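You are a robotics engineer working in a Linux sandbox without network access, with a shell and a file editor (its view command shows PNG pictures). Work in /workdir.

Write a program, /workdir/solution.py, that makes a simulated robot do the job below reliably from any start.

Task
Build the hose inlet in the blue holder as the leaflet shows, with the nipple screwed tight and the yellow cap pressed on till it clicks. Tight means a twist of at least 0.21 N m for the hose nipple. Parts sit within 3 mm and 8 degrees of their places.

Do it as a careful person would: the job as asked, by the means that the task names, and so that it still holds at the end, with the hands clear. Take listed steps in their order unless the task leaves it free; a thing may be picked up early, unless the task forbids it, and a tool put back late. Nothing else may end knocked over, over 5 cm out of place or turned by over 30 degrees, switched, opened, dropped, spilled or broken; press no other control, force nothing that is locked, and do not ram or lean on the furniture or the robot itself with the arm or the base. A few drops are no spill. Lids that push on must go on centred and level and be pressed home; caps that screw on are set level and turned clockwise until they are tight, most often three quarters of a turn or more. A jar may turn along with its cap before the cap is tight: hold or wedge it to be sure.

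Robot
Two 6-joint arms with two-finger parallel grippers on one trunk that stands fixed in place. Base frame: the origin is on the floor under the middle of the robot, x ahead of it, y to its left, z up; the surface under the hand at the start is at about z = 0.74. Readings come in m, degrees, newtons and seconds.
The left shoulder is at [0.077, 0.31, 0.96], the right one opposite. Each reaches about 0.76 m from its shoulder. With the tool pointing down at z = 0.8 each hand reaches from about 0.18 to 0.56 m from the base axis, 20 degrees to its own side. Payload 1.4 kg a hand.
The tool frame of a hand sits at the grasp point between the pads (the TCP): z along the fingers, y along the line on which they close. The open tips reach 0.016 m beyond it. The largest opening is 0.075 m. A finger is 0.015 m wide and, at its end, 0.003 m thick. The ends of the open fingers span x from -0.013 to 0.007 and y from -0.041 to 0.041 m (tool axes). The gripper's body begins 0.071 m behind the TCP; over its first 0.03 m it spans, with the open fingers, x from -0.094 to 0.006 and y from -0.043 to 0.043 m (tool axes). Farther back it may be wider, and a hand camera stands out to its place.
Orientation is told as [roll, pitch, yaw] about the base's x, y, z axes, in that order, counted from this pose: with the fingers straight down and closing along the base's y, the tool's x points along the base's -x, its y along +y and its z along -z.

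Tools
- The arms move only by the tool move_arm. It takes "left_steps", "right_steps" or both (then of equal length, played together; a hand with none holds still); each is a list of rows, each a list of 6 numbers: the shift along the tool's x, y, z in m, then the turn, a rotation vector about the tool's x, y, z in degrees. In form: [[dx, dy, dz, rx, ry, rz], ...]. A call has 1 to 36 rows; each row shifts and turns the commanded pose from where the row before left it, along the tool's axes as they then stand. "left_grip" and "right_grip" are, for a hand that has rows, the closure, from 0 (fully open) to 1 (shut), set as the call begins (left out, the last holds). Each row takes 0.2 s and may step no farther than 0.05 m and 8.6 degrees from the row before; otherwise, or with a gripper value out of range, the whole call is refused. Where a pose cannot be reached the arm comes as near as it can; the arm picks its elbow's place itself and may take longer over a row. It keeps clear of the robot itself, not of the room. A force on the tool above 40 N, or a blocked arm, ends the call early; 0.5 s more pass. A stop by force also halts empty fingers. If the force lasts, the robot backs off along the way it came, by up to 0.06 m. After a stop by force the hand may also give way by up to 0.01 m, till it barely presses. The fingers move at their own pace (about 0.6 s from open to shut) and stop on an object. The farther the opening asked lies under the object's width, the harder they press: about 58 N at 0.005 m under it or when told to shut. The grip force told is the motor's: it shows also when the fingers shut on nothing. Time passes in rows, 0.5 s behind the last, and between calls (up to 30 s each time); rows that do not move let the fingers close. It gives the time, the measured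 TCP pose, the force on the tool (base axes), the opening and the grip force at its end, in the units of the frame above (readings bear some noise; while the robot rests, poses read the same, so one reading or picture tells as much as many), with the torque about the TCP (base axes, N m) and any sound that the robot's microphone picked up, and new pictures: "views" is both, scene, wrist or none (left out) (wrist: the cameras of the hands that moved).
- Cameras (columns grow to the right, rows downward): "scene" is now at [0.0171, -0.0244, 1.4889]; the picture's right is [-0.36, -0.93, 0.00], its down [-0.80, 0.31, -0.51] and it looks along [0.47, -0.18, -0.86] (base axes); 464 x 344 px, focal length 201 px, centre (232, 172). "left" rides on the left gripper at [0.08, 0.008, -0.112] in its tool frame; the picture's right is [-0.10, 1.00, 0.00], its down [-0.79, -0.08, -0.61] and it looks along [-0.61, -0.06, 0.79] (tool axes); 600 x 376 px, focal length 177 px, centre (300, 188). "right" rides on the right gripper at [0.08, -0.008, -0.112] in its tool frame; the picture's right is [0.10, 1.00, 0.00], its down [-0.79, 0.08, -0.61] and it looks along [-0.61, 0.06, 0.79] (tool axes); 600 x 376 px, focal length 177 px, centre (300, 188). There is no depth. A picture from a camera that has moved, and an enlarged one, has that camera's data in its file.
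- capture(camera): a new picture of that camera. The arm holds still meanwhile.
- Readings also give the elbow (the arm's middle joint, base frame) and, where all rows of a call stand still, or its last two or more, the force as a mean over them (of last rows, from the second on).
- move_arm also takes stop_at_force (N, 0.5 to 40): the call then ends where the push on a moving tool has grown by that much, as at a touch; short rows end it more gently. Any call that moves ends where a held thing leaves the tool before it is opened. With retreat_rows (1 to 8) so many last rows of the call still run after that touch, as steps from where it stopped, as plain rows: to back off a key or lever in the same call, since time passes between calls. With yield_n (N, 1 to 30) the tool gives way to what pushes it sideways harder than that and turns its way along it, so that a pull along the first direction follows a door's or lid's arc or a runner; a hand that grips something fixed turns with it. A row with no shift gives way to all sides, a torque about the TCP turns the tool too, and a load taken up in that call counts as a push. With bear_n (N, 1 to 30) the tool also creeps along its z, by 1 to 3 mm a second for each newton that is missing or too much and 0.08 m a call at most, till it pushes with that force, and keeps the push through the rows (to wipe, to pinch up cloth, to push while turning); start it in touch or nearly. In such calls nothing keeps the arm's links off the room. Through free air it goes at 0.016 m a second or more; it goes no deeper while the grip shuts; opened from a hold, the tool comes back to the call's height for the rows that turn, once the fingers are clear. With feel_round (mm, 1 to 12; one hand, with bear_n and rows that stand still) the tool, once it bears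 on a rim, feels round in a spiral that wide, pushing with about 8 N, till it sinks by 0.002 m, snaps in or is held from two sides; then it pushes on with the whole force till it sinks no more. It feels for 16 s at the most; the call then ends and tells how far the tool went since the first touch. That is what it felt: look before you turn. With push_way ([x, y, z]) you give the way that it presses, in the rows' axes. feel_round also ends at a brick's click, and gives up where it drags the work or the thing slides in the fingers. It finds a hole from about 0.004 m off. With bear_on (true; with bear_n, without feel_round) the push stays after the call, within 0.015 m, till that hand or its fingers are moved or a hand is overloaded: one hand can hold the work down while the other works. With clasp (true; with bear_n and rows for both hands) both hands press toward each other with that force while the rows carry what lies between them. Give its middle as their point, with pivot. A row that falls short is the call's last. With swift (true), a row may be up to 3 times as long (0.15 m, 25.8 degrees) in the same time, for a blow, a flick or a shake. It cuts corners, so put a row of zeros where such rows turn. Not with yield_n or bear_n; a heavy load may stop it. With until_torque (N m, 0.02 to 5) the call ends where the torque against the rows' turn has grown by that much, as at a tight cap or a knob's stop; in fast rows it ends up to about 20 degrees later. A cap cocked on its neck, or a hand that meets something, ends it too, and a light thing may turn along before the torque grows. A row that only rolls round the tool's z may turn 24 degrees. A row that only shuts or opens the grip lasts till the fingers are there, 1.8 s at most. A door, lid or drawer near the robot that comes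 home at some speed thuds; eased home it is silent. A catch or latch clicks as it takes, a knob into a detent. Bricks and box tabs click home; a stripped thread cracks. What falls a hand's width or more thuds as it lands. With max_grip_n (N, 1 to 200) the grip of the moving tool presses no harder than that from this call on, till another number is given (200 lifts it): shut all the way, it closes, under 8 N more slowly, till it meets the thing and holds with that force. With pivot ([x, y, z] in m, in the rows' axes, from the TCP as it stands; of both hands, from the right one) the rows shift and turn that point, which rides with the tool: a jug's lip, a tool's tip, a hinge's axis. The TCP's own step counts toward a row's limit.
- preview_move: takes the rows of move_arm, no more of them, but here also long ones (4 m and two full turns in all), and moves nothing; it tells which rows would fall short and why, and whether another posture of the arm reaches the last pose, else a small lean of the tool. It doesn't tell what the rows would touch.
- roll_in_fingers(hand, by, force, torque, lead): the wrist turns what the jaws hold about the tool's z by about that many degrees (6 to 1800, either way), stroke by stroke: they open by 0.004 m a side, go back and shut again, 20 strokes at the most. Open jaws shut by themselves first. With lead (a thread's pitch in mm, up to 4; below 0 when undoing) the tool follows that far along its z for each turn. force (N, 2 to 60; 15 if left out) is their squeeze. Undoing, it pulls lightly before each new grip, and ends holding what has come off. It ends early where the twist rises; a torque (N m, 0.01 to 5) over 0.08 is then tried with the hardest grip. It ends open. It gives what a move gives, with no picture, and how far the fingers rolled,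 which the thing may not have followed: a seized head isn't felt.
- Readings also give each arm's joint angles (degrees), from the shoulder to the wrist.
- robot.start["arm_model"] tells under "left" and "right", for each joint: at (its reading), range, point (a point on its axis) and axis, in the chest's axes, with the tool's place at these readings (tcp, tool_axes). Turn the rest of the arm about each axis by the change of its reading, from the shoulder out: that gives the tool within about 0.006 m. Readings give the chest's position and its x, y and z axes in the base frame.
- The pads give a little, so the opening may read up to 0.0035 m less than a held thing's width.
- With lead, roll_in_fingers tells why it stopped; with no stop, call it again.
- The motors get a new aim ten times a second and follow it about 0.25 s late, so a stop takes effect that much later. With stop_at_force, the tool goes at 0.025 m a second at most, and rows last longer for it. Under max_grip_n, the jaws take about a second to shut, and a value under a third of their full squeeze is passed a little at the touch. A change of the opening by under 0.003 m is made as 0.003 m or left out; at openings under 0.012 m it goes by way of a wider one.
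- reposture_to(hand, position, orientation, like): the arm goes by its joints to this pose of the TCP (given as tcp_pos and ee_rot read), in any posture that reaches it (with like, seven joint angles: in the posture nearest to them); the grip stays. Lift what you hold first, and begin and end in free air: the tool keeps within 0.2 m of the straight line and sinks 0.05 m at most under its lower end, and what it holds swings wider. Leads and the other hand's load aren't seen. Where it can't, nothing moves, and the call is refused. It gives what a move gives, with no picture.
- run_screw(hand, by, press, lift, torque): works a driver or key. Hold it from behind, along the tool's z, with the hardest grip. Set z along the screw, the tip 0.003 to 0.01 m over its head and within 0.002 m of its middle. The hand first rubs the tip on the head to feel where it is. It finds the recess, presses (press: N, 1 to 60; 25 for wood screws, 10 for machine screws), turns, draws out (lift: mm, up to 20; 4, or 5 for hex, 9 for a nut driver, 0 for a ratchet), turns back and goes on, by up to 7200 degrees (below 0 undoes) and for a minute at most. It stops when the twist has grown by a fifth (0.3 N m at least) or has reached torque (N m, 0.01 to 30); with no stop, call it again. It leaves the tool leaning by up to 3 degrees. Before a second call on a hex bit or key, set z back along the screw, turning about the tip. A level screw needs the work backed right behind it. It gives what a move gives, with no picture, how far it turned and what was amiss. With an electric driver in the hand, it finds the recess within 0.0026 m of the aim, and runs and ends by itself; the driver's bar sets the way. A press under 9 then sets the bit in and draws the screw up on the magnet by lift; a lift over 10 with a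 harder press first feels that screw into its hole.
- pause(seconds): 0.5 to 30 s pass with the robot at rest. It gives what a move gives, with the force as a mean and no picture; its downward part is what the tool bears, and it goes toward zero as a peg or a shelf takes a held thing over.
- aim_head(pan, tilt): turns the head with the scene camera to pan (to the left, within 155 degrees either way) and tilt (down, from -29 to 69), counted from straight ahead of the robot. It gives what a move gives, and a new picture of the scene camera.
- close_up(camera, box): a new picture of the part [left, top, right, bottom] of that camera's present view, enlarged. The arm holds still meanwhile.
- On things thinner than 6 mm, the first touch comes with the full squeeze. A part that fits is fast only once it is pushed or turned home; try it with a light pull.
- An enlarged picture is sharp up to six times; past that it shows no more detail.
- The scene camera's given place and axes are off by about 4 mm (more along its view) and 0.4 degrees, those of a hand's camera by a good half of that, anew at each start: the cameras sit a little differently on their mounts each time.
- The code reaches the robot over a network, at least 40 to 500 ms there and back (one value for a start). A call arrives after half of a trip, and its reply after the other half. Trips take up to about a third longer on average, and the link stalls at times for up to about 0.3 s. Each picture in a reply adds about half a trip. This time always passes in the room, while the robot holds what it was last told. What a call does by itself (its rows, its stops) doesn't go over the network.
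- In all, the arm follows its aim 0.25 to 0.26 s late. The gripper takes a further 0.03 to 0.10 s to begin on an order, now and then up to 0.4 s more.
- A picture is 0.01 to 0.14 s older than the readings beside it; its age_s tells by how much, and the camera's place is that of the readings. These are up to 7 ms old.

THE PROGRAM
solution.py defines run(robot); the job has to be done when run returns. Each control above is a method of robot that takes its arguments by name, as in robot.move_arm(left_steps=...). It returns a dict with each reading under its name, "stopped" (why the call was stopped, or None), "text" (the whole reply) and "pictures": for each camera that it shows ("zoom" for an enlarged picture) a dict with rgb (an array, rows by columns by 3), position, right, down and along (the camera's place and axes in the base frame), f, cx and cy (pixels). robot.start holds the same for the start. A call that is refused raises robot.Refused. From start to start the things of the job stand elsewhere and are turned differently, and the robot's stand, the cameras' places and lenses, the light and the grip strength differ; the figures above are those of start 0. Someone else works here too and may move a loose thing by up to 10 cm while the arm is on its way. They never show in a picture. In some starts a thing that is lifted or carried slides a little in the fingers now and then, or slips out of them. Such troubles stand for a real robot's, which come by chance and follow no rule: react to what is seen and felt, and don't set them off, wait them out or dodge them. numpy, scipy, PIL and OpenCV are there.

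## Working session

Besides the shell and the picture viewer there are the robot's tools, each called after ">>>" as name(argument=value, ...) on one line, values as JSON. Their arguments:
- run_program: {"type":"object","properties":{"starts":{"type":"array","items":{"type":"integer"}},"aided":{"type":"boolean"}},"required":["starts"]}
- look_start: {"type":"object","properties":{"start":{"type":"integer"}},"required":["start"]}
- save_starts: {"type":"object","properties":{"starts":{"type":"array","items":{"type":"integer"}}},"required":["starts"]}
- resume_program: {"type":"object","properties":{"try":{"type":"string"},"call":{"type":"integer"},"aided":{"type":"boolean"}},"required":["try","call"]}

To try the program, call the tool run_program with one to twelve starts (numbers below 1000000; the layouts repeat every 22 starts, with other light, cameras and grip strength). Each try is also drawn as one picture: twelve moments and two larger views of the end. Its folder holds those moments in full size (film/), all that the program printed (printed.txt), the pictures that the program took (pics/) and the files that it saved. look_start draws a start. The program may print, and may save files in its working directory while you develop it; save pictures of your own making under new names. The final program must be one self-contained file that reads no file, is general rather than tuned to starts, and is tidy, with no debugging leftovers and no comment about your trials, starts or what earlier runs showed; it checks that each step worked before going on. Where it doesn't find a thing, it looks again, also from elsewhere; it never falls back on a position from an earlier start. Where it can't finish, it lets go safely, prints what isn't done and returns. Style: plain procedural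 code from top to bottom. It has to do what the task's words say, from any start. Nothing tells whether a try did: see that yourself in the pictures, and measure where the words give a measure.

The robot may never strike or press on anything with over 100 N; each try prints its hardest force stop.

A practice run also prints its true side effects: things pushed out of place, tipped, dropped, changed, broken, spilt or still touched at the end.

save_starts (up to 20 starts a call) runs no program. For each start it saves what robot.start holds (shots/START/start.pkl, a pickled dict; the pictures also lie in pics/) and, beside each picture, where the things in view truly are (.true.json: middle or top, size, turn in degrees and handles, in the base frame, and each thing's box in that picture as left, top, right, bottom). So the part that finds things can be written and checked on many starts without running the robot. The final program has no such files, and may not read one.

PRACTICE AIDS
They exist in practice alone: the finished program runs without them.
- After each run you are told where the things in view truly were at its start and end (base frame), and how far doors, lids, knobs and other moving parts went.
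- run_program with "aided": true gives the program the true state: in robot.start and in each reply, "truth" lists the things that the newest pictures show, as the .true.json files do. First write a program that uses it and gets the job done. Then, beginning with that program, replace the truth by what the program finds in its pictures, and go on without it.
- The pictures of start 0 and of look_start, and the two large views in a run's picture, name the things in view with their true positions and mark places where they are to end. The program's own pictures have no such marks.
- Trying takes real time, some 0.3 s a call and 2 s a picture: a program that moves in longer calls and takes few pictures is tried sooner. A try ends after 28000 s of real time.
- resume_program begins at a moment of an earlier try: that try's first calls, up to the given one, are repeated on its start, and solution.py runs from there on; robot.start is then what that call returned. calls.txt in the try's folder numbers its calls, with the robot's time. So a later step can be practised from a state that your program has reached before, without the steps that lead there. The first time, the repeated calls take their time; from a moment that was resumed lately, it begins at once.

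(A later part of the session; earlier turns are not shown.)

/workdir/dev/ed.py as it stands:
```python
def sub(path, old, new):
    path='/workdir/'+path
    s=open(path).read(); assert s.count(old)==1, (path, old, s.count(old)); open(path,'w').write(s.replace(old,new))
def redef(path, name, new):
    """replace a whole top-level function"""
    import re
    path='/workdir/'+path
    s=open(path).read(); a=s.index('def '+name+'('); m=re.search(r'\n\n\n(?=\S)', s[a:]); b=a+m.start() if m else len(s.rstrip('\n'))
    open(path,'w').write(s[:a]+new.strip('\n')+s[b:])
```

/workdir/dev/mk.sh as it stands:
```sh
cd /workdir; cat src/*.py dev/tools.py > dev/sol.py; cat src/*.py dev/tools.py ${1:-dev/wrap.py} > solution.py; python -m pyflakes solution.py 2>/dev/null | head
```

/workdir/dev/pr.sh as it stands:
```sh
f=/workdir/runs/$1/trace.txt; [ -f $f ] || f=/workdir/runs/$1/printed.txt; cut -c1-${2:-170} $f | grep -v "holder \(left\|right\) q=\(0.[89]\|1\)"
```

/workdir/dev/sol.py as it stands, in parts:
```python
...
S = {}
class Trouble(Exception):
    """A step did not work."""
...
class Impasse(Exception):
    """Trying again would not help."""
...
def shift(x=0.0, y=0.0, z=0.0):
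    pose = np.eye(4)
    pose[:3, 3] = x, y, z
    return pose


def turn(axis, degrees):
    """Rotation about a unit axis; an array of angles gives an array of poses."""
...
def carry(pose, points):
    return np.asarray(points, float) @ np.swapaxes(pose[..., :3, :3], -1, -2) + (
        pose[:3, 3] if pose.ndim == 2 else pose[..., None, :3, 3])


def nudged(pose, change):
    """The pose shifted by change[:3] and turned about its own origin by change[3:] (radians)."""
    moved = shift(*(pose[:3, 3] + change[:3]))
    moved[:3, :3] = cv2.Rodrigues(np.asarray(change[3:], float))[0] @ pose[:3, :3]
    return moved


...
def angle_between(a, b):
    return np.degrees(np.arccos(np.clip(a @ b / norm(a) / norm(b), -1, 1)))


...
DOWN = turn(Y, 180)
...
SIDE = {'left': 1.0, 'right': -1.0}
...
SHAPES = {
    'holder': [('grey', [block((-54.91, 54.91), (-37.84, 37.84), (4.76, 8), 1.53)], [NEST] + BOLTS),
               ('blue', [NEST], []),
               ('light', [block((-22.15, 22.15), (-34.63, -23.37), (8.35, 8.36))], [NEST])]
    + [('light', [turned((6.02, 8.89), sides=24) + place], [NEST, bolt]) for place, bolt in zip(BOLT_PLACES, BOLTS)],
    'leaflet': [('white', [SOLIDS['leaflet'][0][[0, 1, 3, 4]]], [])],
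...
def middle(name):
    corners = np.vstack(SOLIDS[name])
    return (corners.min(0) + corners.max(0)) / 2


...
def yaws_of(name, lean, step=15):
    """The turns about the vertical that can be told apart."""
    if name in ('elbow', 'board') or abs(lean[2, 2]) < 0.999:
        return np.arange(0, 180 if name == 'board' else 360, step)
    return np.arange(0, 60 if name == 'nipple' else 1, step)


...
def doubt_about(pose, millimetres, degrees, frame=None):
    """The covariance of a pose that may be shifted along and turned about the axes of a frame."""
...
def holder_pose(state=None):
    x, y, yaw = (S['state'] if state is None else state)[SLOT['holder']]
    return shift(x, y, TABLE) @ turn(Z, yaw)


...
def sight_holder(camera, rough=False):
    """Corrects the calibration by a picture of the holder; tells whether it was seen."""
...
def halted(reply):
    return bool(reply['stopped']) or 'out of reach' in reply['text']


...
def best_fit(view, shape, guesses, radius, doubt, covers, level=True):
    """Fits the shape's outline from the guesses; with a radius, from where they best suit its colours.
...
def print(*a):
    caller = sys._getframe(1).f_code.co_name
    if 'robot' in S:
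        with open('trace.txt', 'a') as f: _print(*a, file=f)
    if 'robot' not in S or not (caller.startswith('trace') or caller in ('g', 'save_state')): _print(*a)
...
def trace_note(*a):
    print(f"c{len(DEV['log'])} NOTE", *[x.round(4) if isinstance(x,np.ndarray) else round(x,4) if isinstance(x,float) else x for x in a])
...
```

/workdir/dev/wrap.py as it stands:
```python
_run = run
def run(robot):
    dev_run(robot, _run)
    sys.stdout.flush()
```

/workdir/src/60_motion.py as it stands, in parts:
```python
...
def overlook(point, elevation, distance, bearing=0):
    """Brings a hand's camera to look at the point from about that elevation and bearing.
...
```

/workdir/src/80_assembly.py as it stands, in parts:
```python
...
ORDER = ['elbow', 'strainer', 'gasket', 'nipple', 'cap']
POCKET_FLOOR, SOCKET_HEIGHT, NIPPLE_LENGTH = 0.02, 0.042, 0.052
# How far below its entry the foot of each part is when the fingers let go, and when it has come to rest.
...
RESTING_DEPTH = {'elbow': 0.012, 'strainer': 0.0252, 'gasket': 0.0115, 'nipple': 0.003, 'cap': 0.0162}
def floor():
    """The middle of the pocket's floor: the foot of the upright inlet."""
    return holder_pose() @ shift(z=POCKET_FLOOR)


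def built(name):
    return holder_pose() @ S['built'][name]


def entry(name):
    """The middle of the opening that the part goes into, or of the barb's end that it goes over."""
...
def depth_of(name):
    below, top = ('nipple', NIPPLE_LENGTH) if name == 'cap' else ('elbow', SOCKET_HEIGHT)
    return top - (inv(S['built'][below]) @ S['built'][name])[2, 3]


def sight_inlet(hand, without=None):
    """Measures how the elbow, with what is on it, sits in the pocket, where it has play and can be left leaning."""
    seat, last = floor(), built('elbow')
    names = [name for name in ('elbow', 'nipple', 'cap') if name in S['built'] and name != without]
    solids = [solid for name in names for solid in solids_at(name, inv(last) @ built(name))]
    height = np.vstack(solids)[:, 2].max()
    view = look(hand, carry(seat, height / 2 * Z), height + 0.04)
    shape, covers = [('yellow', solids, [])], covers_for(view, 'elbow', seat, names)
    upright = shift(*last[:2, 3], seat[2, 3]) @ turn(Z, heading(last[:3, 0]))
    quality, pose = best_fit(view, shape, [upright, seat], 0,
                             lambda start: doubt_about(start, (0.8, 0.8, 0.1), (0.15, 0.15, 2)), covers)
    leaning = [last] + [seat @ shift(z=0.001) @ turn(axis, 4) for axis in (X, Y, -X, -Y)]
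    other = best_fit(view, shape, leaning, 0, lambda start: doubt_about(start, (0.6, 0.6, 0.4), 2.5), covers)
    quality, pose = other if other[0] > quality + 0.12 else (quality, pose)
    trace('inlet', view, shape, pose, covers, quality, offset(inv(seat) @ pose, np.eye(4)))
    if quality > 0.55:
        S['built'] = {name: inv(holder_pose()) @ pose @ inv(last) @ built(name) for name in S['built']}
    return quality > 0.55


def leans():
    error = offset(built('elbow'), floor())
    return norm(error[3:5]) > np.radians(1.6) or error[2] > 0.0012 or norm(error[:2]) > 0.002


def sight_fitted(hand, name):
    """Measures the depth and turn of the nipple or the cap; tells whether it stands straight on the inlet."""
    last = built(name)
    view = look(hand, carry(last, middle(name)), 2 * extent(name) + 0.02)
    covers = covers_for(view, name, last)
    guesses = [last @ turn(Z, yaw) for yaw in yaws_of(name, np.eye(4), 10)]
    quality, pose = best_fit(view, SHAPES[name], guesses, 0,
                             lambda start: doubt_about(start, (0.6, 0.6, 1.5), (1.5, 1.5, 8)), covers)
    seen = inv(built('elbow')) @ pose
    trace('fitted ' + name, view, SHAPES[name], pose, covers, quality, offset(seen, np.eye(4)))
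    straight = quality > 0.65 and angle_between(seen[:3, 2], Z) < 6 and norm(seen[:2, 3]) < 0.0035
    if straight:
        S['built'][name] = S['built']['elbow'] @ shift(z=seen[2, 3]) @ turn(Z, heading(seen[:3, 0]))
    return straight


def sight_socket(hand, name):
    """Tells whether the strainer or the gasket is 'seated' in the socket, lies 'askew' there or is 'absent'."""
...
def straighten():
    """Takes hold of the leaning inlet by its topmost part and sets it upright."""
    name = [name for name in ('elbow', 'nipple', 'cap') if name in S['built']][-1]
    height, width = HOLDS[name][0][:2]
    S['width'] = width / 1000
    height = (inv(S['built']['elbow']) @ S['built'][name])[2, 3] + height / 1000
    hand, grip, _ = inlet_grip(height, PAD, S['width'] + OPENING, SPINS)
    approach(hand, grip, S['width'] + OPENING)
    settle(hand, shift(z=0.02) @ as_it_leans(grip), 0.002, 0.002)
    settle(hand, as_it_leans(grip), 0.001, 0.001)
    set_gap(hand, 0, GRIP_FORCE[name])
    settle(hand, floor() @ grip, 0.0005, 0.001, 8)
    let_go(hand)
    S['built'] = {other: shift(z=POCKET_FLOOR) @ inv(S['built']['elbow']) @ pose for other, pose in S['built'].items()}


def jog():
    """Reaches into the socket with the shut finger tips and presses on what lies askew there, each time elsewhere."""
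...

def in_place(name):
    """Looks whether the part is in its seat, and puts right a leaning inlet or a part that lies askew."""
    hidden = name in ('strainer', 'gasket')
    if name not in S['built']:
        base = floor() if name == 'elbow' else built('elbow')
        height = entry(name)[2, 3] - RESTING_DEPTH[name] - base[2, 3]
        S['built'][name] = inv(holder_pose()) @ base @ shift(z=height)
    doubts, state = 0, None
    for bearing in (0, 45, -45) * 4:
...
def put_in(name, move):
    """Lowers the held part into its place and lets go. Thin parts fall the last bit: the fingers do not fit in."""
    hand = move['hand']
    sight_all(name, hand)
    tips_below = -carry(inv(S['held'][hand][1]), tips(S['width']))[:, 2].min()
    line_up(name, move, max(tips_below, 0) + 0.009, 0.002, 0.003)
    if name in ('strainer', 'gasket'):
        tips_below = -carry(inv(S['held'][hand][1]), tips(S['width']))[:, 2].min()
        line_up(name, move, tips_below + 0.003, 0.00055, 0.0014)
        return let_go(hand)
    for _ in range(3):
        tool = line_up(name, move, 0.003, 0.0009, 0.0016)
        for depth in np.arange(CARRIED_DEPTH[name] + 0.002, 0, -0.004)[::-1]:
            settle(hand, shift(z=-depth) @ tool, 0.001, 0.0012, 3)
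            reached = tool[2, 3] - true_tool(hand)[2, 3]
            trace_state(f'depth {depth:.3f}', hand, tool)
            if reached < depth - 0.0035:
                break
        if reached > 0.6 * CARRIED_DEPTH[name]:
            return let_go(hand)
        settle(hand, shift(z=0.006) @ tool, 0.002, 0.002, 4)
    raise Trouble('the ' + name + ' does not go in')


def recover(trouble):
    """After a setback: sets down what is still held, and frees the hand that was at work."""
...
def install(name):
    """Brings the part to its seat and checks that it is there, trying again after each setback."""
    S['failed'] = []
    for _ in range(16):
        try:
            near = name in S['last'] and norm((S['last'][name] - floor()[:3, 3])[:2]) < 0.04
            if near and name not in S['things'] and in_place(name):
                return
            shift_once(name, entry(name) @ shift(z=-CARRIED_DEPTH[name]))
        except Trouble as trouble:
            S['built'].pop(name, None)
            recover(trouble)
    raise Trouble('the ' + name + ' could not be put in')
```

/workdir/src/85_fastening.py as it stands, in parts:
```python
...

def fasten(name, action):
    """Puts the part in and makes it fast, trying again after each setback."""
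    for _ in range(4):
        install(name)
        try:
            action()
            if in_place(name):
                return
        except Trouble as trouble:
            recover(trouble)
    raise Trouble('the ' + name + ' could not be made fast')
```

View /tmp/m.png

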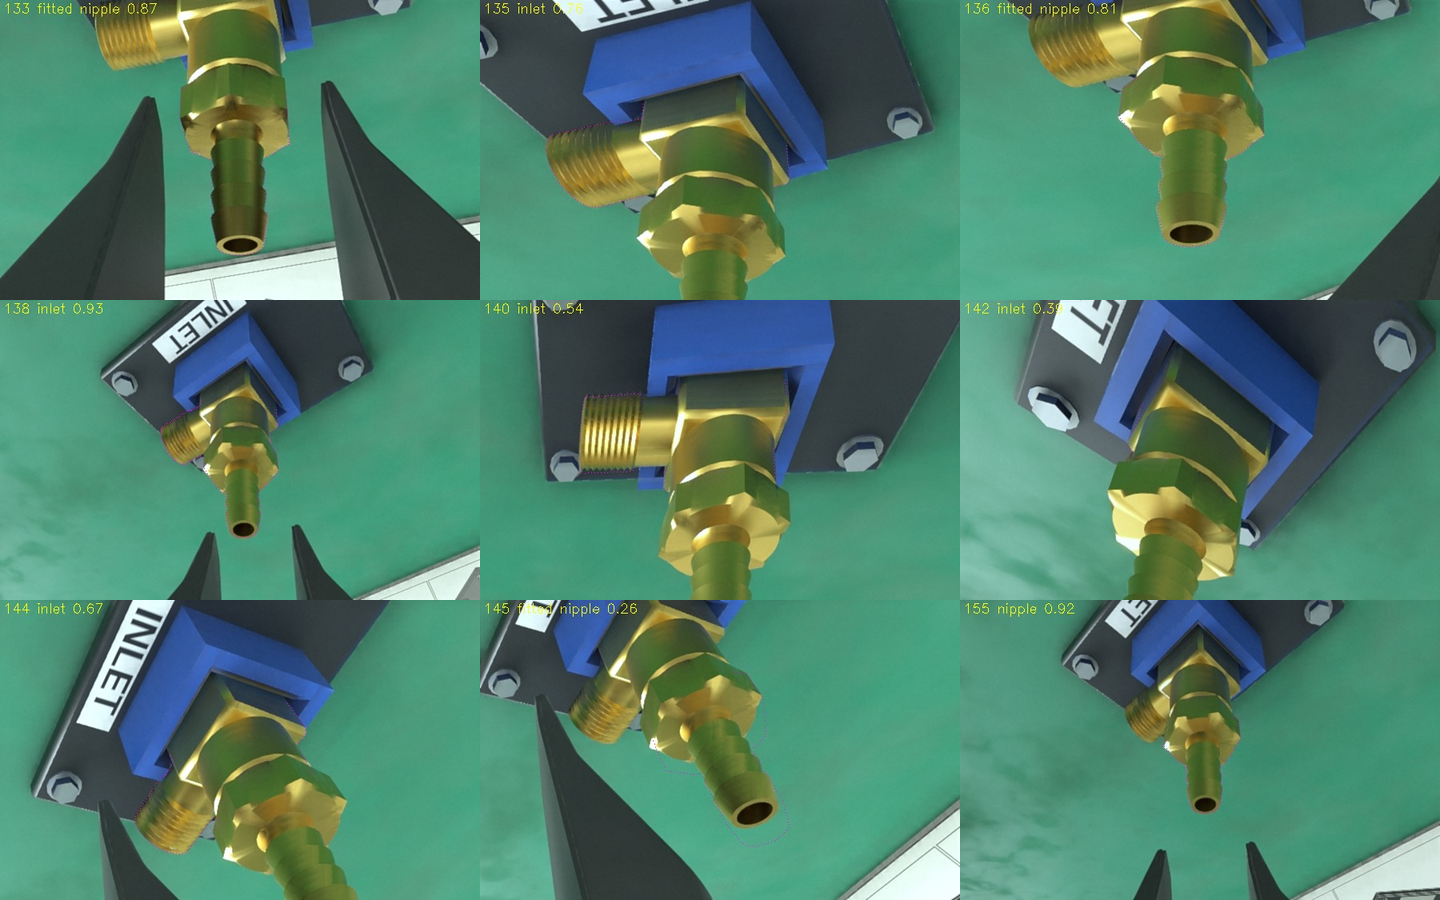

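```bash
cd /workdir && python - <<'E'
import sys; sys.path.insert(0,'dev')
from ed import *
sub('src/80_assembly.py',"def sight_inlet(hand, without=None):","def sight_inlet(hand):")
sub('src/80_assembly.py',"if name in S['built'] and name != without]","if name in S['built']]")
sub('src/80_assembly.py',"def sight_inlet(hand):",'''def is_fast(name):
    """Whether the nipple has caught its thread or the cap has clicked, so that it cannot have come loose."""
    return name in S['built'] and (name == 'nipple' and depth_of(name) > 0.0045 or name == 'cap' and S['clicked'])


def sight_inlet(hand):''')
sub('src/80_assembly.py',"""    guesses = [last @ turn(Z, yaw) for yaw in yaws_of(name, np.eye(4), 10)]
    quality, pose = best_fit(view, SHAPES[name], guesses, 0,
                             lambda start: doubt_about(start, (0.6, 0.6, 1.5), (1.5, 1.5, 8)), covers)
""","""    for rises in ((0,), (0, -0.003, 0.003, -0.006, 0.006)):
        guesses = [last @ shift(z=up) @ turn(Z, yaw) for up in rises for yaw in yaws_of(name, np.eye(4), 10)]
        quality, pose = best_fit(view, SHAPES[name], guesses, 0,
                                 lambda start: doubt_about(start, (0.6, 0.6, 1.5), (1.5, 1.5, 8)), covers)
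        if quality > 0.75:
            break
""")
redef('src/80_assembly.py','in_place','''
def judge(hand, name):
    """Tells whether the part is 'seated', 'askew' or 'absent'."""
    found = sight_inlet(hand)
    if name in THIN:
        return sight_socket(hand, name)
    if name != 'elbow':
        found = sight_fitted(hand, name) and depth_of(name) > 0.5 * RESTING_DEPTH[name]
        if found and leans():
            sight_inlet(hand)
    return 'seated' if found else 'absent'


def in_place(name):
    """Looks whether the part is in its seat, and puts right a leaning inlet or a part that lies askew."""
    if name not in S['built']:
        base = floor() if name == 'elbow' else built('elbow')
        height = entry(name)[2, 3] - RESTING_DEPTH[name] - base[2, 3]
        S['built'][name] = inv(holder_pose()) @ base @ shift(z=height)
    states = []
    for bearing in (0, 45, -45) * 4:
        hand = overlook(entry(name)[:3, 3], 72 if name in THIN else 45, 0.17, bearing)
        if not (hand and sight_holder(hand)):
            continue
        states.append(judge(hand, name))
        trace_note(name, states[-1], 'leans', leans())
        if states[-1] == 'seated' and not leans():
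            return True
        if states[-1] == 'seated':
            straighten()
        elif states[-1] == 'askew':
            jog()
        elif states[-3:] == ['absent'] * 3 and not is_fast(name):
            del S['built'][name]
            return False
    raise Impasse('the ' + name + ' is not seen to sit as it should')
''')
sub('src/80_assembly.py',"POCKET_FLOOR, SOCKET_HEIGHT, NIPPLE_LENGTH =","THIN = 'strainer', 'gasket'\nPOCKET_FLOOR, SOCKET_HEIGHT, NIPPLE_LENGTH =")
sub('src/80_assembly.py',"    if name in ('strainer', 'gasket'):\n        tips_below","    if name in THIN:\n        tips_below")
sub('src/80_assembly.py',"""            S['built'].pop(name, None)
            recover(trouble)
""","""            if not is_fast(name):
                S['built'].pop(name, None)
            recover(trouble)
""")
redef('src/85_fastening.py','fasten','''
def fasten(name, action):
    """Puts the part in, makes it fast and checks its seat once more, trying again after each setback."""
    done = False
    for _ in range(6):
        install(name)
        if done:
            return
        try:
            action()
            done = True
        except Trouble as trouble:
            recover(trouble)
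    raise Trouble('the ' + name + ' could not be made fast')
''')
E
sh dev/mk.sh; sh dev/pr.sh 045_start44 170 | awk '/STATE 1/{f=1} f' | head -14; echo; sh dev/pr.sh 045_start47 170 | grep -B8 -A12 "not where" ; echo; sh dev/pr.sh 045_start61 170 | grep -B22 -A12 "missed"; echo;  sh dev/pr.sh 045_start34 170 | grep -B22 -A22 "not clicked" | cut -c1-110
```

```text
STATE 1 call 585
Trying again: there is no way to take the cap
  [158] c589 board scene q=0.92 
  [159] c591 cap scene q=0.99 
  [160] c593 sought cap left q=0.99 
  [161] c594 sought cap left q=0.98 
  plan cap cost 2.4 st 1/2 rank 0 slant 30 from [0.518 0.053 0.763] tilt 30 to [ 0.496 -0.046  0.852] tilt 30
  [162] c597 cap left q=1.00 [-0.1  0.1 -0.3 -0.  -0.1  0.4]
  [163] c600 cap left q=1.00 [-0.3  0.7 -0.7  0.1  0.  -0.4]
  c603 at grip: off [-0.  -0.6 -0.1  0.2  0.  -0.1] lead [ 0.7  0.2 -1.5 -0.1  0.3  0.4] F [3.3, -1.1, -1.2] M [0.04, 0.0, -0.01] gap 0.0313 grip 0.1
  c604 gripped: off [-0.3  0.  -1.5  0.  -0.   0.2] lead [ 1.  -0.4 -0.1  0.1  0.4  0.1] F [1.4, -0.4, 0.4] M [0.01, 0.03, -0.02] gap 0.0181 grip 15.6
  [164] c608 held cap left q=1.00 [ 0.2  0.6  0.1 -0.2  0.1  0. ]
  [165] c610 held cap left q=1.00 [-0.4 -0.1 -0.2  0.1  0.   0. ]
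  [167] c612 held cap left q=1.00 [ 0.2 -0.4 -0.   0.   0.1 -0.1]

  [75] c183 inlet right q=0.69 [ 0.1 -0.1  0.  -0.   0.  -0.6]
  [76] c184 socket gasket ring 1.00 outside 0.000
c184 NOTE gasket seated leans False
Done: gasket onto the strainer
STATE 2 call 184
  plan nipple cost 23.2 st 27/77 rank 0 slant -35 from [0.494 0.12  0.759] tilt 51 to [ 0.323 -0.057  0.784] tilt 35
  [77] c188 nipple left q=0.84 [-1.8  1.  -1.   3.3  2.   0.4]
  [78] c192 nipple left q=0.61 [-0.2 -1.6 -0.5  0.7  0.8 -0.1]
Trying again: the nipple is not where it was
  [79] c200 board scene q=0.89 
  [80] c201 cap scene q=0.99 
  [81] c206 nipple scene q=0.93 
  [82] c208 sought nipple left q=0.86 
  [83] c209 sought nipple left q=0.88 
  plan nipple cost 11.4 st 52/77 rank 2 slant -50 from [0.492 0.126 0.768] tilt 33 to [0.362 0.189 0.789] tilt 50
  [84] c212 nipple left q=0.97 [ 0.4 -1.1 -1.5 -0.1 -0.3  0.2]
  [85] c215 nipple left q=0.93 [-1.4 -1.4  0.1  0.   0.4 -0.2]
  c222 at grip: off [ 0.6 -0.3  0.6  0.  -0.2 -0.2] lead [-3.8  1.4 -5.1  0.7  0.9  0.1] F [0.8, 0.2, 1.2] M [0.01, 0.03, -0.04] gap 0.0254 grip 0.0
  c223 gripped: off [ 0.3 -0.4  0.5 -0.  -0.  -0.2] lead [-3.5  1.5 -5.1  0.7  0.7  0.1] F [-0.2, -0.5, 1.4] M [-0.05, -0.05, 0.0] gap 0.0115 grip 34.4
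  [86] c227 held nipple left q=0.95 [ 1.3  0.2 -0.5  0.  -0.6 -0.4]
  [87] c229 held nipple left q=0.46 [ 0.3  0.   0.3  0.3  0.5 -0.3]

  [11] c18 holder left q=0.63 [-1.2  0.3  1.9  0.3  0.3  0.1]
  [13] c22 holder left q=0.75 [ 0.7 -1.1 -1.   0.6 -0.2 -0.4]
  [15] c28 fingers right q=0.99 [-2.1 -1.9  1.8 -0.2  0.   0.1]
  [21] c39 board scene q=0.90 
  [22] c40 elbow scene q=0.85 
  [23] c40 nipple scene q=0.73 
  [24] c41 gasket scene q=0.84 
  [25] c42 strainer scene q=0.73 
  [26] c44 cap scene q=0.98 
  [27] c45 board scene q=0.89 
  [28] c46 elbow scene q=0.83 
  [29] c46 nipple scene q=0.75 
  [30] c47 gasket scene q=0.84 
  [31] c49 cap scene q=0.98 
  [32] c51 strainer scene q=0.72 
  [33] c53 sought strainer right q=1.01 
  [34] c54 sought strainer right q=0.99 
  plan strainer cost 2.0 st 2/4 rank 0 slant 15 from [ 0.534 -0.141  0.776] tilt 15 to [ 0.36  -0.     0.767] tilt 15
  [35] c57 strainer right q=1.00 [-0.3  1.2  1.   0.  -0.   1. ]
  [36] c60 strainer right q=1.00 [-0.4  0.5 -0.1  0.   0.2  1.5]
  c78 at grip: off [-0.  -0.2  0.4 -0.1  0.1 -0.1] lead [ 0.9  0.9  1.7 -0.  -0.2  0.1] F [0.1, 0.4, 0.3] M [0.01, -0.02, -0.03] gap 0.0309 grip 0.0
  c79 gripped: off [ 1.  -0.4  3.1 -0.  -0.2 -0.2] lead [-0.1  1.1 -1.  -0.1  0.1  0.2] F [0.5, -0.6, 0.2] M [0.0, 0.03, 0.01] gap 0.0 grip 36.5
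Trying again: the fingers missed the strainer
  [37] c87 board scene q=0.89 
  [38] c88 elbow scene q=0.86 
  [39] c88 nipple scene q=0.76 
  [40] c89 strainer scene q=0.91 
  [41] c89 gasket scene q=0.83 
  [42] c91 cap scene q=0.98 
  [43] c93 sought strainer right q=0.98 
  [44] c94 sought strainer right q=0.96 
  plan strainer cost 3.2 st 2/4 rank 0 slant 30 from [ 0.536 -0.144  0.775] tilt 30 to [ 0.36  -0.004  0.766] tilt 30
  [45] c97 strainer right q=0.98 [-1.1  1.5  0.6  0.1 -0.1  0.2]
  [46] c100 strainer right q=0.99 [-0.   0.9 -0.6  0.1  0.2 -1.4]
  c105 at grip: off [ 0.6 -0.   0.3 -0.  -0.   0.2] lead [-2.1  0.1 -3.5 -0.1  0.6 -0.1] F [0.0, -0.1, 0.5] M [0.04, -0.01, 0.03] gap 0.0309 grip 0.0

c448 NOTE cap seated leans False
c448 NOTE inlet_grip right tilt 10.0 sweep 0
  [140] c452 inlet right q=0.92 [ 0.4  0.3 -0.  -0.1  0.1 -2.9]
    pr 0 F [2.7, 1.3, 0.8] astray [ 0.8  0.3  1.6 -0.2 -0.1 -0. ]
    pr 3 F [-2.2, -1.2, 1.6] astray [-1.  -0.6 -1.1 -0.3  0.3 -0. ]
    pr 6 F [-2.3, -0.7, 4.3] astray [-0.9 -0.8 -1.  -0.   0.4 -0.1]
    pr 10 F [0.5, 0.2, 8.7] astray [-0.1 -0.6 -2.  -0.4  0.  -0.2]
    pr 14 F [1.3, -1.2, 12.0] astray [ 0.4 -0.7 -1.5 -0.4  0.1 -0.2]
    pr 18 F [-0.2, -0.5, 15.9] astray [ 0.9 -0.6 -1.5 -0.5 -0.  -0.1]
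    pr 22 F [1.7, -0.3, 19.5] astray [ 1.3  0.3 -0.9 -0.5 -0.2 -0.3]
    pr 25 F [1.2, 0.0, 20.2] astray [ 0.8 -0.  -1.7 -0.4 -0.3 -0.2]
    pr 28 F [0.5, -0.1, 24.3] astray [ 1.2 -0.1 -1.9 -0.4 -0.3 -0.3]
    pr 30 F [0.4, -0.2, 25.4] astray [ 1.2  0.2 -1.7 -0.6 -0.1 -0.1]
    pr 32 F [1.7, -1.2, 28.0] astray [ 0.5  0.2 -3.4 -0.4 -0.4 -0.3]
    pr 33 F [2.5, 0.7, 27.5] astray [ 0.4 -1.1 -4.9 -0.4 -0.4 -0.3]
    pr 34 F [0.1, -0.3, 28.6] astray [ 0.   0.2 -5.3 -0.5 -0.4 -0.2]
    pr 34 F [1.1, -0.5, 28.1] astray [-0.1  0.1 -5.3 -0.5 -0.4 -0.2]
    pr 34 F [1.2, -0.4, 28.6] astray [-0.1  0.1 -5.3 -0.5 -0.4 -0.2]
    pr 35 F [2.3, 0.4, 30.1] astray [ 0.9 -1.1 -5.1 -0.5 -0.4 -0.3]
    pr 36 F [1.8, 0.5, 29.7] astray [ 0.9 -0.7 -5.1 -0.5 -0.5 -0.2]
    pr 38 F [-0.3, -0.3, 31.8] astray [ 0.6  0.4 -5.3 -0.5 -0.5 -0.3]
    pr 40 F [0.0, -0.4, 33.2] astray [ 1.1  0.3 -5.1 -0.4 -0.7 -0.2]
Trying again: the cap has not clicked
  [143] c484 inlet right q=0.86 [ 0.2 -0.4 -0.   0.  -0.  -2.2]
  [144] c485 fitted cap right q=1.00 [ 0.8 -0.6 67.9  0.6  0.5 -2.1]
c485 NOTE cap seated leans False
c485 NOTE inlet_grip right tilt 10.0 sweep 0
  [146] c489 inlet right q=0.94 [-0.  -0.2 -0.  -0.1  1.  -2. ]
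    pr 0 F [-1.0, 1.3, 0.4] astray [ 0.8  0.2  1.9  0.1 -0.  -0.1]
    pr 3 F [0.6, -0.6, 1.3] astray [-0.4 -0.2 -1.1 -0.   0.3 -0.1]
    pr 6 F [-0.1, 0.0, 3.4] astray [ 0.1  0.1 -1.2  0.   0.1 -0.1]
    pr 10 F [-0.7, 0.6, 7.8] astray [ 0.6  0.  -0.8 -0.1  0.2 -0.1]
  c499 move_arm !!  ['heard: snap']
    pr 14 F [0.4, 0.2, 11.9] astray [ 1.3  0.3  0.  -0.   0.1 -0.2]
  [149] c505 inlet right q=0.88 [ 0.2 -0.5 -0.   0.  -0.  -1.9]
  [150] c506 fitted cap right q=1.00 [ 0.3 -0.5 68.2  0.6  0.4 -2. ]
c506 NOTE cap seated leans False
Done: cap pressed on
STATE 0 call 506
cpu 55.8
```

```bash
cd /workdir && cat > dev/leads.py <<'E'
import sys,pickle; sys.path.insert(0,'dev')
from sol import *
def walk(run):
    L=pickle.load(open(f'runs/{run}/log.pkl','rb'))['log']; aim={}; out=[]
    def rd(r,h):
        a,b,c=r[h+'_ee_rot']; return shift(*r[h+'_tcp_pos'])@turn(Z,c)@turn(Y,b)@turn(X,a)@DOWN
    Sf=pickle.load(open(f'runs/{run}/log.pkl','rb'))['S']
    # integrate backwards from the final aim
    aim=dict(Sf['aim']); 
    for i in range(len(L)-1,-1,-1):
        n,k,r=L[i]
        if n!='move_arm': continue
        for h in SIDE:
            if h+'_steps' in k:
                if halted(r): aim[h]=None
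                if aim[h] is None: continue
                out.append((i+1,h,k,r,aim[h].copy(),rd(r,h)))
                for row in k[h+'_steps'][::-1]: aim[h]=aim[h]@inv(nudged(np.eye(4),np.r_[row[:3],np.radians(row[3:])]))
    return out[::-1]
def walk_fw(run,start):
    L=pickle.load(open(f'runs/{run}/log.pkl','rb'))['log']
if __name__=='__main__':
    L=pickle.load(open(f'runs/{sys.argv[1]}/log.pkl','rb'))['log']; h=sys.argv[2]; tot=np.zeros(3); p0=None
    for i in range(int(sys.argv[3]),int(sys.argv[4])+1):
        n,k,r=L[i-1]
        if h+'_steps' in k:
            a,b,c=r[h+'_ee_rot']; R=(turn(Z,c)@turn(Y,b)@turn(X,a)@DOWN)[:3,:3]
            st=np.array(k[h+'_steps']).sum(0); p=np.array(r[h+'_tcp_pos'])
            print(i,r['t'],'cmd',(R@st[:3]*1e3).round(1),'moved',None if p0 is None else ((p-p0)*1e3).round(1),'z %.1f'%(p[2]*1e3),'F',r[h+'_wrist_force'],r[h+'_joint angles'][1::2]); p0=p
E
python dev/leads.py 045_start61 right 58 80
```

```text
58 91.7 cmd [  0.2   1.6 -27.1] moved None z 796.1 F [-0.5, -0.6, 0.0] [58.8, 57.8, 94.5]
59 92.5 cmd [-0.9 -0.3 -3.3] moved [-1.1 -0.7 -4.3] z 791.8 F [0.2, 0.3, 0.6] [58.8, 58.9, 94.5]
61 94.1 cmd [ -0.1   0.8 -15.4] moved [  0.    0.9 -15.1] z 776.7 F [1.3, 0.2, 0.1] [60.1, 60.0, 94.5]
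62 94.9 cmd [-0.1 -0.  -0.7] moved [ 0.5 -0.3 -0.1] z 776.6 F [0.7, -0.1, 0.5] [60.1, 60.0, 94.5]
63 95.7 cmd [-0.4  0.2 -0.7] moved [-1.6 -1.1 -2.9] z 773.7 F [-4.7, -1.6, 1.0] [60.5, 59.8, 94.7]
64 96.4 cmd [0.4 0.7 0.8] moved [ 0.   1.2 -0.4] z 773.3 F [-1.8, -1.2, -0.1] [60.5, 60.0, 94.6]
65 97.2 cmd [0.4 0.1 1. ] moved [ 0.2 -0.1  1. ] z 774.3 F [-0.8, -0.9, -1.0] [60.5, 59.8, 94.6]
66 98.1 cmd [0.3 0.1 0.5] moved [ 2.2 -0.1  1.6] z 775.9 F [4.3, 1.6, -0.8] [60.7, 58.9, 94.6]
67 98.9 cmd [-0.9  0.1 -0.3] moved [-1.7  1.1 -1.7] z 774.2 F [4.0, 2.0, -0.1] [60.6, 59.4, 94.6]
68 99.7 cmd [ 0.  -0.4  0.5] moved [-1.1 -0.5 -1.1] z 773.1 F [0.5, 0.2, -0.9] [60.7, 59.6, 94.6]
69 100.5 cmd [ 0.6 -0.1  1.1] moved [-0.2 -0.8 -0.1] z 773.0 F [-1.1, 0.0, -0.2] [60.7, 59.6, 94.6]
70 101.3 cmd [0.7 0.3 1.2] moved [0.5 0.3 1.9] z 774.9 F [-1.0, -0.2, 0.0] [60.7, 59.1, 94.6]
71 102.1 cmd [0.4 0.1 0.3] moved [-0.2  0.2 -1.1] z 773.8 F [-0.6, -0.4, -1.0] [60.4, 60.0, 94.4]
72 102.8 cmd [ 0.6 -0.   0.7] moved [0.5 0.1 0.8] z 774.6 F [-0.5, -0.2, -0.5] [60.4, 59.9, 94.6]
73 103.6 cmd [ 0.3 -0.1  0.4] moved [0. 0. 0.] z 774.6 F [-0.9, 0.4, 0.3] [60.4, 59.9, 94.6]
74 104.6 cmd [ 0.3 -0.1  0.4] moved [ 1.3 -0.8  1.3] z 775.9 F [-4.7, -1.4, -0.2] [60.5, 59.4, 94.6]
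75 105.4 cmd [-0.4  0.4 -0.3] moved [0.5 1.1 1.2] z 777.1 F [-1.3, -0.6, 0.0] [60.4, 59.3, 94.6]
76 106.2 cmd [-0.6 -0.2 -0.9] moved [-0.5 -0.3 -1.3] z 775.8 F [1.5, 0.2, -0.7] [60.4, 59.6, 94.6]
77 107.0 cmd [-0.3 -0.  -0.3] moved [-1.2  0.8 -0.4] z 775.4 F [-0.1, 0.3, 0.8] [60.4, 59.6, 94.6]
78 107.8 cmd [ 0.3 -0.5 -0. ] moved [ 0.4 -1.1  0.3] z 775.7 F [0.1, 0.4, 0.3] [60.4, 59.5, 94.6]
79 110.2 cmd [0. 0. 0.] moved [ 1.  -0.2  2.7] z 778.4 F [0.5, -0.6, 0.2] [60.0, 59.7, 94.7]
80 110.9 cmd [ 0.2 -1.2  1.1] moved [ 0.  -0.2  0.1] z 778.5 F [1.6, 0.5, -0.1] [60.0, 59.8, 94.7]
```

```bash
cd /workdir && python - <<'E'
import sys,pickle; sys.path.insert(0,'dev')
from sol import *
S.update(pickle.load(open('runs/045_start44/state_1.pkl','rb')))
for k,p in S['things'].items(): print(k,carry(p,middle(k)),angle_between(p[:3,2],Z))
print(S['failed'].__len__())
E
sh dev/pr.sh 045_start44 150 | grep -n "cap\|slip\|sought\|plan\|Done" | head -40
```

```text
cap [0.523 0.05  0.75 ] 179.94361536512307
board [0.459 0.179 0.748] 0.2661495651113869
leaflet [0.817 0.032 0.871] 0.3174022151303855
0
6:  [6] c8 cap scene q=0.99 
15:  [24] c54 cap scene q=0.99 
20:  [29] c78 cap scene q=0.80 
21:  [30] c101 sought nipple right q=0.82 
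22:  [31] c102 sought nipple right q=0.77 
27:  [36] c106 cap scene q=0.80 
28:  [37] c129 sought elbow right q=0.78 
29:  [38] c130 sought elbow right q=0.75 
30:  plan elbow cost 1.3 st 1/2 rank 0 slant 15 from [ 0.297 -0.139  0.785] tilt 15 to [ 0.499 -0.054  0.805] tilt 15
37:Trying again: the elbow slipped from the fingers
42:  [46] c150 cap scene q=0.80 
44:  [48] c153 sought elbow right q=0.87 
45:  [49] c154 sought elbow right q=0.89 
46:  plan elbow cost 0.9 st 1/2 rank 0 slant 20 from [ 0.349 -0.119  0.785] tilt 20 to [ 0.497 -0.053  0.805] tilt 20
64:Done: elbow into the holder
66:  plan strainer cost 1.0 st 1/2 rank 0 slant 20 from [ 0.514 -0.153  0.767] tilt 20 to [ 0.501 -0.051  0.821] tilt 20
87:Done: strainer into the elbow
89:  plan gasket cost 2.7 st 1/2 rank 0 slant 30 from [0.455 0.18  0.774] tilt 30 to [ 0.499 -0.048  0.82 ] tilt 30
119:Done: gasket onto the strainer
121:  plan nipple cost 7.6 st 2/77 rank 0 slant -50 from [ 0.435 -0.05   0.759] tilt 42 to [ 0.362 -0.186  0.783] tilt 50
130:  plan nipple cost 1.0 st 1/2 rank 0 slant 20 from [ 0.36  -0.185  0.782] tilt 20 to [ 0.497 -0.053  0.843] tilt 20
244:Done: nipple screwed tight
246:Trying again: there is no way to take the cap
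248:  [159] c591 cap scene q=0.99 
249:  [160] c593 sought cap left q=0.99 
250:  [161] c594 sought cap left q=0.98 
251:  plan cap cost 2.4 st 1/2 rank 0 slant 30 from [0.518 0.053 0.763] tilt 30 to [ 0.496 -0.046  0.852] tilt 30
252:  [162] c597 cap left q=1.00 [-0.1  0.1 -0.3 -0.  -0.1  0.4]
253:  [163] c600 cap left q=1.00 [-0.3  0.7 -0.7  0.1  0.  -0.4]
256:  [164] c608 held cap left q=1.00 [ 0.2  0.6  0.1 -0.2  0.1  0. ]
257:  [165] c610 held cap left q=1.00 [-0.4 -0.1 -0.2  0.1  0.   0. ]
258:  [167] c612 held cap left q=1.00 [ 0.2 -0.4 -0.   0.   0.1 -0.1]
260:  [170] c616 held cap left q=1.00 [-0.1 -0.1 -0.1 -0.  -0.1  0. ]
263:  [173] c621 held cap left q=1.00 [ 0.2  0.1  0.1 -0.1  0.1  0. ]
266:  [176] c628 held cap left q=1.00 [-0.   0.   0.  -0.  -0.1  0. ]
275:  [180] c652 fitted cap left q=1.00 [-0.8 -0.3 69.5  0.6 -0.5 -1.1]
276:c652 NOTE cap seated leans False
285:  [186] c674 fitted cap right q=1.00 [ 0.2 -0.5 68.4  0.7  0.6 -3.2]
286:c674 NOTE cap seated leans False
287:Done: cap pressed on
```

```bash
cd /workdir && wc -l src/*.py && cat dev/mk.sh && ls runs | tail -20 && cat src/55_finding.py
```

```text
   89 src/10_geometry.py
   50 src/20_kinematics.py
  109 src/30_shapes.py
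  210 src/40_vision.py
  186 src/50_calibration.py
  139 src/55_finding.py
   57 src/58_clearance.py
  212 src/60_motion.py
  158 src/70_planning.py
  226 src/75_handling.py
  347 src/80_assembly.py
  127 src/85_fastening.py
   35 src/90_main.py
 1945 total
cd /workdir; cat src/*.py dev/tools.py > dev/sol.py; cat src/*.py dev/tools.py ${1:-dev/wrap.py} > solution.py; python -m pyflakes solution.py 2>/dev/null | head
040_start38
040_start39
040_start40
040_start41
041_start39
042_start39
043_start40
044_start40
045_start34
045_start35
045_start37
045_start44
045_start45
045_start46
045_start47
045_start48
045_start49
045_start50
045_start61
045_start62
# ---------------------------------------------------------------- finding things

# The things that are left out when a picture is searched for a colour, since they show it too.
MISTAKEN_FOR = {'yellow': ('elbow', 'nipple', 'cap'), 'dark': ('elbow', 'nipple', 'cap')}


def on_bench(points):
    return (abs(points[..., 0] - 0.52) < 0.36) & (abs(points[..., 1] + 0.03) < 0.6)


def supports(view, name, uv, above):
    """The places on which a thing may rest whose point that far above its foot is at this pixel, the highest first."""
    tops = [('holder', 0.008, 0.055, 0.038), ('board', 0.01, 0.083, 0.028), ('holder', 0.02, 0.012, 0.012),
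            ('holder', 0.032, 0.02, 0.02)]
    if name == 'gasket':
        tops.append(('board', 0.02, 0.005, 0.005))
    if 'elbow' in S['built']:
        tops.append(('holder', 0.1 if 'nipple' in S['built'] else 0.059, 0.012, 0.012))
    known = everything()
    places, bench = [], True
    for other, height, length, width in tops:
        if other in known and name != 'board':
            x, y, _ = on_plane(view, uv, TABLE + height + above)
            inset = ([length, width] - abs(carry(inv(known[other]), [x, y, TABLE])[:2])).min()
            bench &= inset < 0.012
            places = [(x, y, TABLE + height)] + places if inset > -0.004 else places
    x, y, _ = on_plane(view, uv, TABLE + above)
    return places[:1 if view['camera'] == 'scene' else 3] + [(x, y, TABLE)] * int(bench)


def stands_level(name, pose):
    return abs(pose[2, :3] if name == 'elbow' else pose[2, 2:3]).max() > 0.999


def doubt_of(name, pose):
    """How far a resting thing may be from its guess; one that is not level may lean on something."""
    lean = 0.7 if stands_level(name, pose) else 7
    return doubt_about(pose, (10, 10, 3), (lean, lean, 12), shift(*carry(pose, middle(name))))


def credible(view, name, pose, covers):
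    """Whether a fitted pose leaves enough of the thing in sight, and keeps it out of the holder's walls."""
    shown, whole = (sum(len(patch[1]) for patch in outline(view, SHAPES[name], pose, hiding))
                    for hiding in (covers, ()))
    return shown > 0.3 * whole and distance_to('holder', holder_pose(), np.vstack(solids_at(name, pose))).min() > -0.0035


def find(view, name, leans):
    """Searches the whole picture for a thing at rest in one of these ways. Returns (quality, pose)."""
    size = np.array(view['rgb'].shape[1::-1])
    best = 0.0, None
    for colour, solids, _ in SHAPES[name][:2]:
        covers = [solid for other, pose in everything().items() if other != name for solid in solids_at(other, pose)
                  if other == 'leaflet' or colour == 'grey' or other in MISTAKEN_FOR.get(colour, ())]
        covers += [] if view['camera'] == 'scene' else hand_solids(view['camera'])
        covers = [solid for solid in covers if carry(inv(view['eye']), solid)[:, 2].min() > 0.02]
        mask = colour_mask(view, colour, covers)
        _, _, boxes, centres = cv2.connectedComponentsWithStats((mask > 0.5).astype(np.uint8))
        span = np.ptp(np.vstack(solids), axis=0)
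        guesses = []
        for (_, _, width, height, area), uv in zip(boxes[1:], centres[1:]):
            point = on_plane(view, uv, TABLE + 0.01)
            pixel = carry(inv(view['eye']), point)[2] / view['f']
            if not on_bench(point) or not 0.12 < area * pixel ** 2 / (span[1] * span.max()) < 6:
                continue
            for place in supports(view, name, uv, min(np.vstack(solids)[:, 2].mean(), 0.013)):
                poses = [pose for lean in leans for pose in resting(name, lean, place, yaws_of(name, lean))
                         if not faces_away(view, solids, pose)]
                if poses:
                    guesses += match(view, mask, solids, poses, 0.008 + 0.3 * max(width, height) * pixel)[:8]
        for score, guess in sorted(guesses, key=lambda result: -result[0])[:10]:
            uv = project(view, np.vstack(solids_at(name, guess)))
            if score > 0.35 and uv.min() > 0 and (uv < size).all():
                hiding = covers_for(view, name, guess)
                reaches = NARROW if np.ptp(uv, axis=0).max() < 80 else MEDIUM
                pose, quality, _ = fit(view, SHAPES[name], guess, doubt_of(name, guess), hiding, reaches)
                if credible(view, name, pose, hiding):
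                    # The strainer's mouth looks alike in two leans, of which the upright one is likelier.
                    quality = 0.6 * quality + 0.4 * score + 0.03 * (colour == 'dark' and guess[2, 2] > 0.999)
                    best = max(best, (quality, pose), key=lambda result: result[0])
    return best


def find_fixtures():
    """Turns the head to the bench and finds the leaflet and the holder."""
    for pan, tilt in ((-3, 58), (-20, 50), (15, 50)):
        picture = note(S['robot'].aim_head(pan=pan, tilt=tilt))['pictures']['scene']
        S['lens']['scene'], S['head'] = picture, told_eye(picture)
        view = look('scene', np.array([0.65, -0.05, 0.8]), 0.9)
        mask = colour_mask(view, 'white', [])
        place = 0.68, -0.05, TABLE
        for radius in (0.3, 0.06):
            poses = shift(*place) @ turn(Z, np.arange(-125, -54, 5))
            score, pose = match(view, mask, SHAPES['leaflet'][0][1], poses, radius)[0]
            place = pose[:3, 3]
        doubt = doubt_about(pose, (20, 20, 1), (0.5, 0.5, 5))
        S['things']['leaflet'], quality, _ = fit(view, SHAPES['leaflet'], pose, doubt)
        trace('leaflet', view, SHAPES['leaflet'], S['things']['leaflet'], (), quality)
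        mask = colour_mask(view, 'blue', solids_at('leaflet', S['things']['leaflet']))
        pose = match(view, mask, [NEST], [shift(0.5, -0.05, TABLE) @ turn(Z, -90)], 0.4)[0][1]
        S['state'][SLOT['holder']] = pose[0, 3], pose[1, 3], -90
        if score > 0.3 and sight_holder('scene', rough=True):
            return
    raise Trouble('the holder and the leaflet were not found')


def survey(names, width=0.2):
    """Looks for the things with the head's camera, first where they were last seen, then all over the bench.

    Returns the best guess at each of them as (quality, pose).
    """
    before = {name: S['things'].pop(name) for name in names if name in S['things']}
    last = [carry(pose, middle(name)) for name, pose in before.items()]
    grid = [np.array([x, y, TABLE]) for x in (0.56, 0.38, 0.74, 0.22) for y in (-0.05, 0.19, -0.29, 0.43, -0.53)]
    grid.sort(key=lambda point: norm((point[:2] - [0.47, -0.05]) * [2, 1]))
    best = {name: (0.0, None) for name in names}
    seen = []
    for point in last + grid:
        wanted = [name for name in names if name not in S['things']]
        if not wanted:
            break
        if any(norm(point - other) < 0.07 for other in seen):
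            continue
        seen.append(point)
        view = look('scene', point, width)
        for name in wanted:
            best[name] = max(best[name], find(view, name, LEANS[name]), key=lambda result: result[0])
            if best[name][0] > 0.72:
                S['things'][name] = best[name][1]
                trace(name, view, SHAPES[name], best[name][1], (), best[name][0])
    S['things'] = {**before, **S['things']}
    return best


def survey_all():
    survey(['board'], 0.55)
    return survey([name for name in ORDER if name not in S['built']])
```

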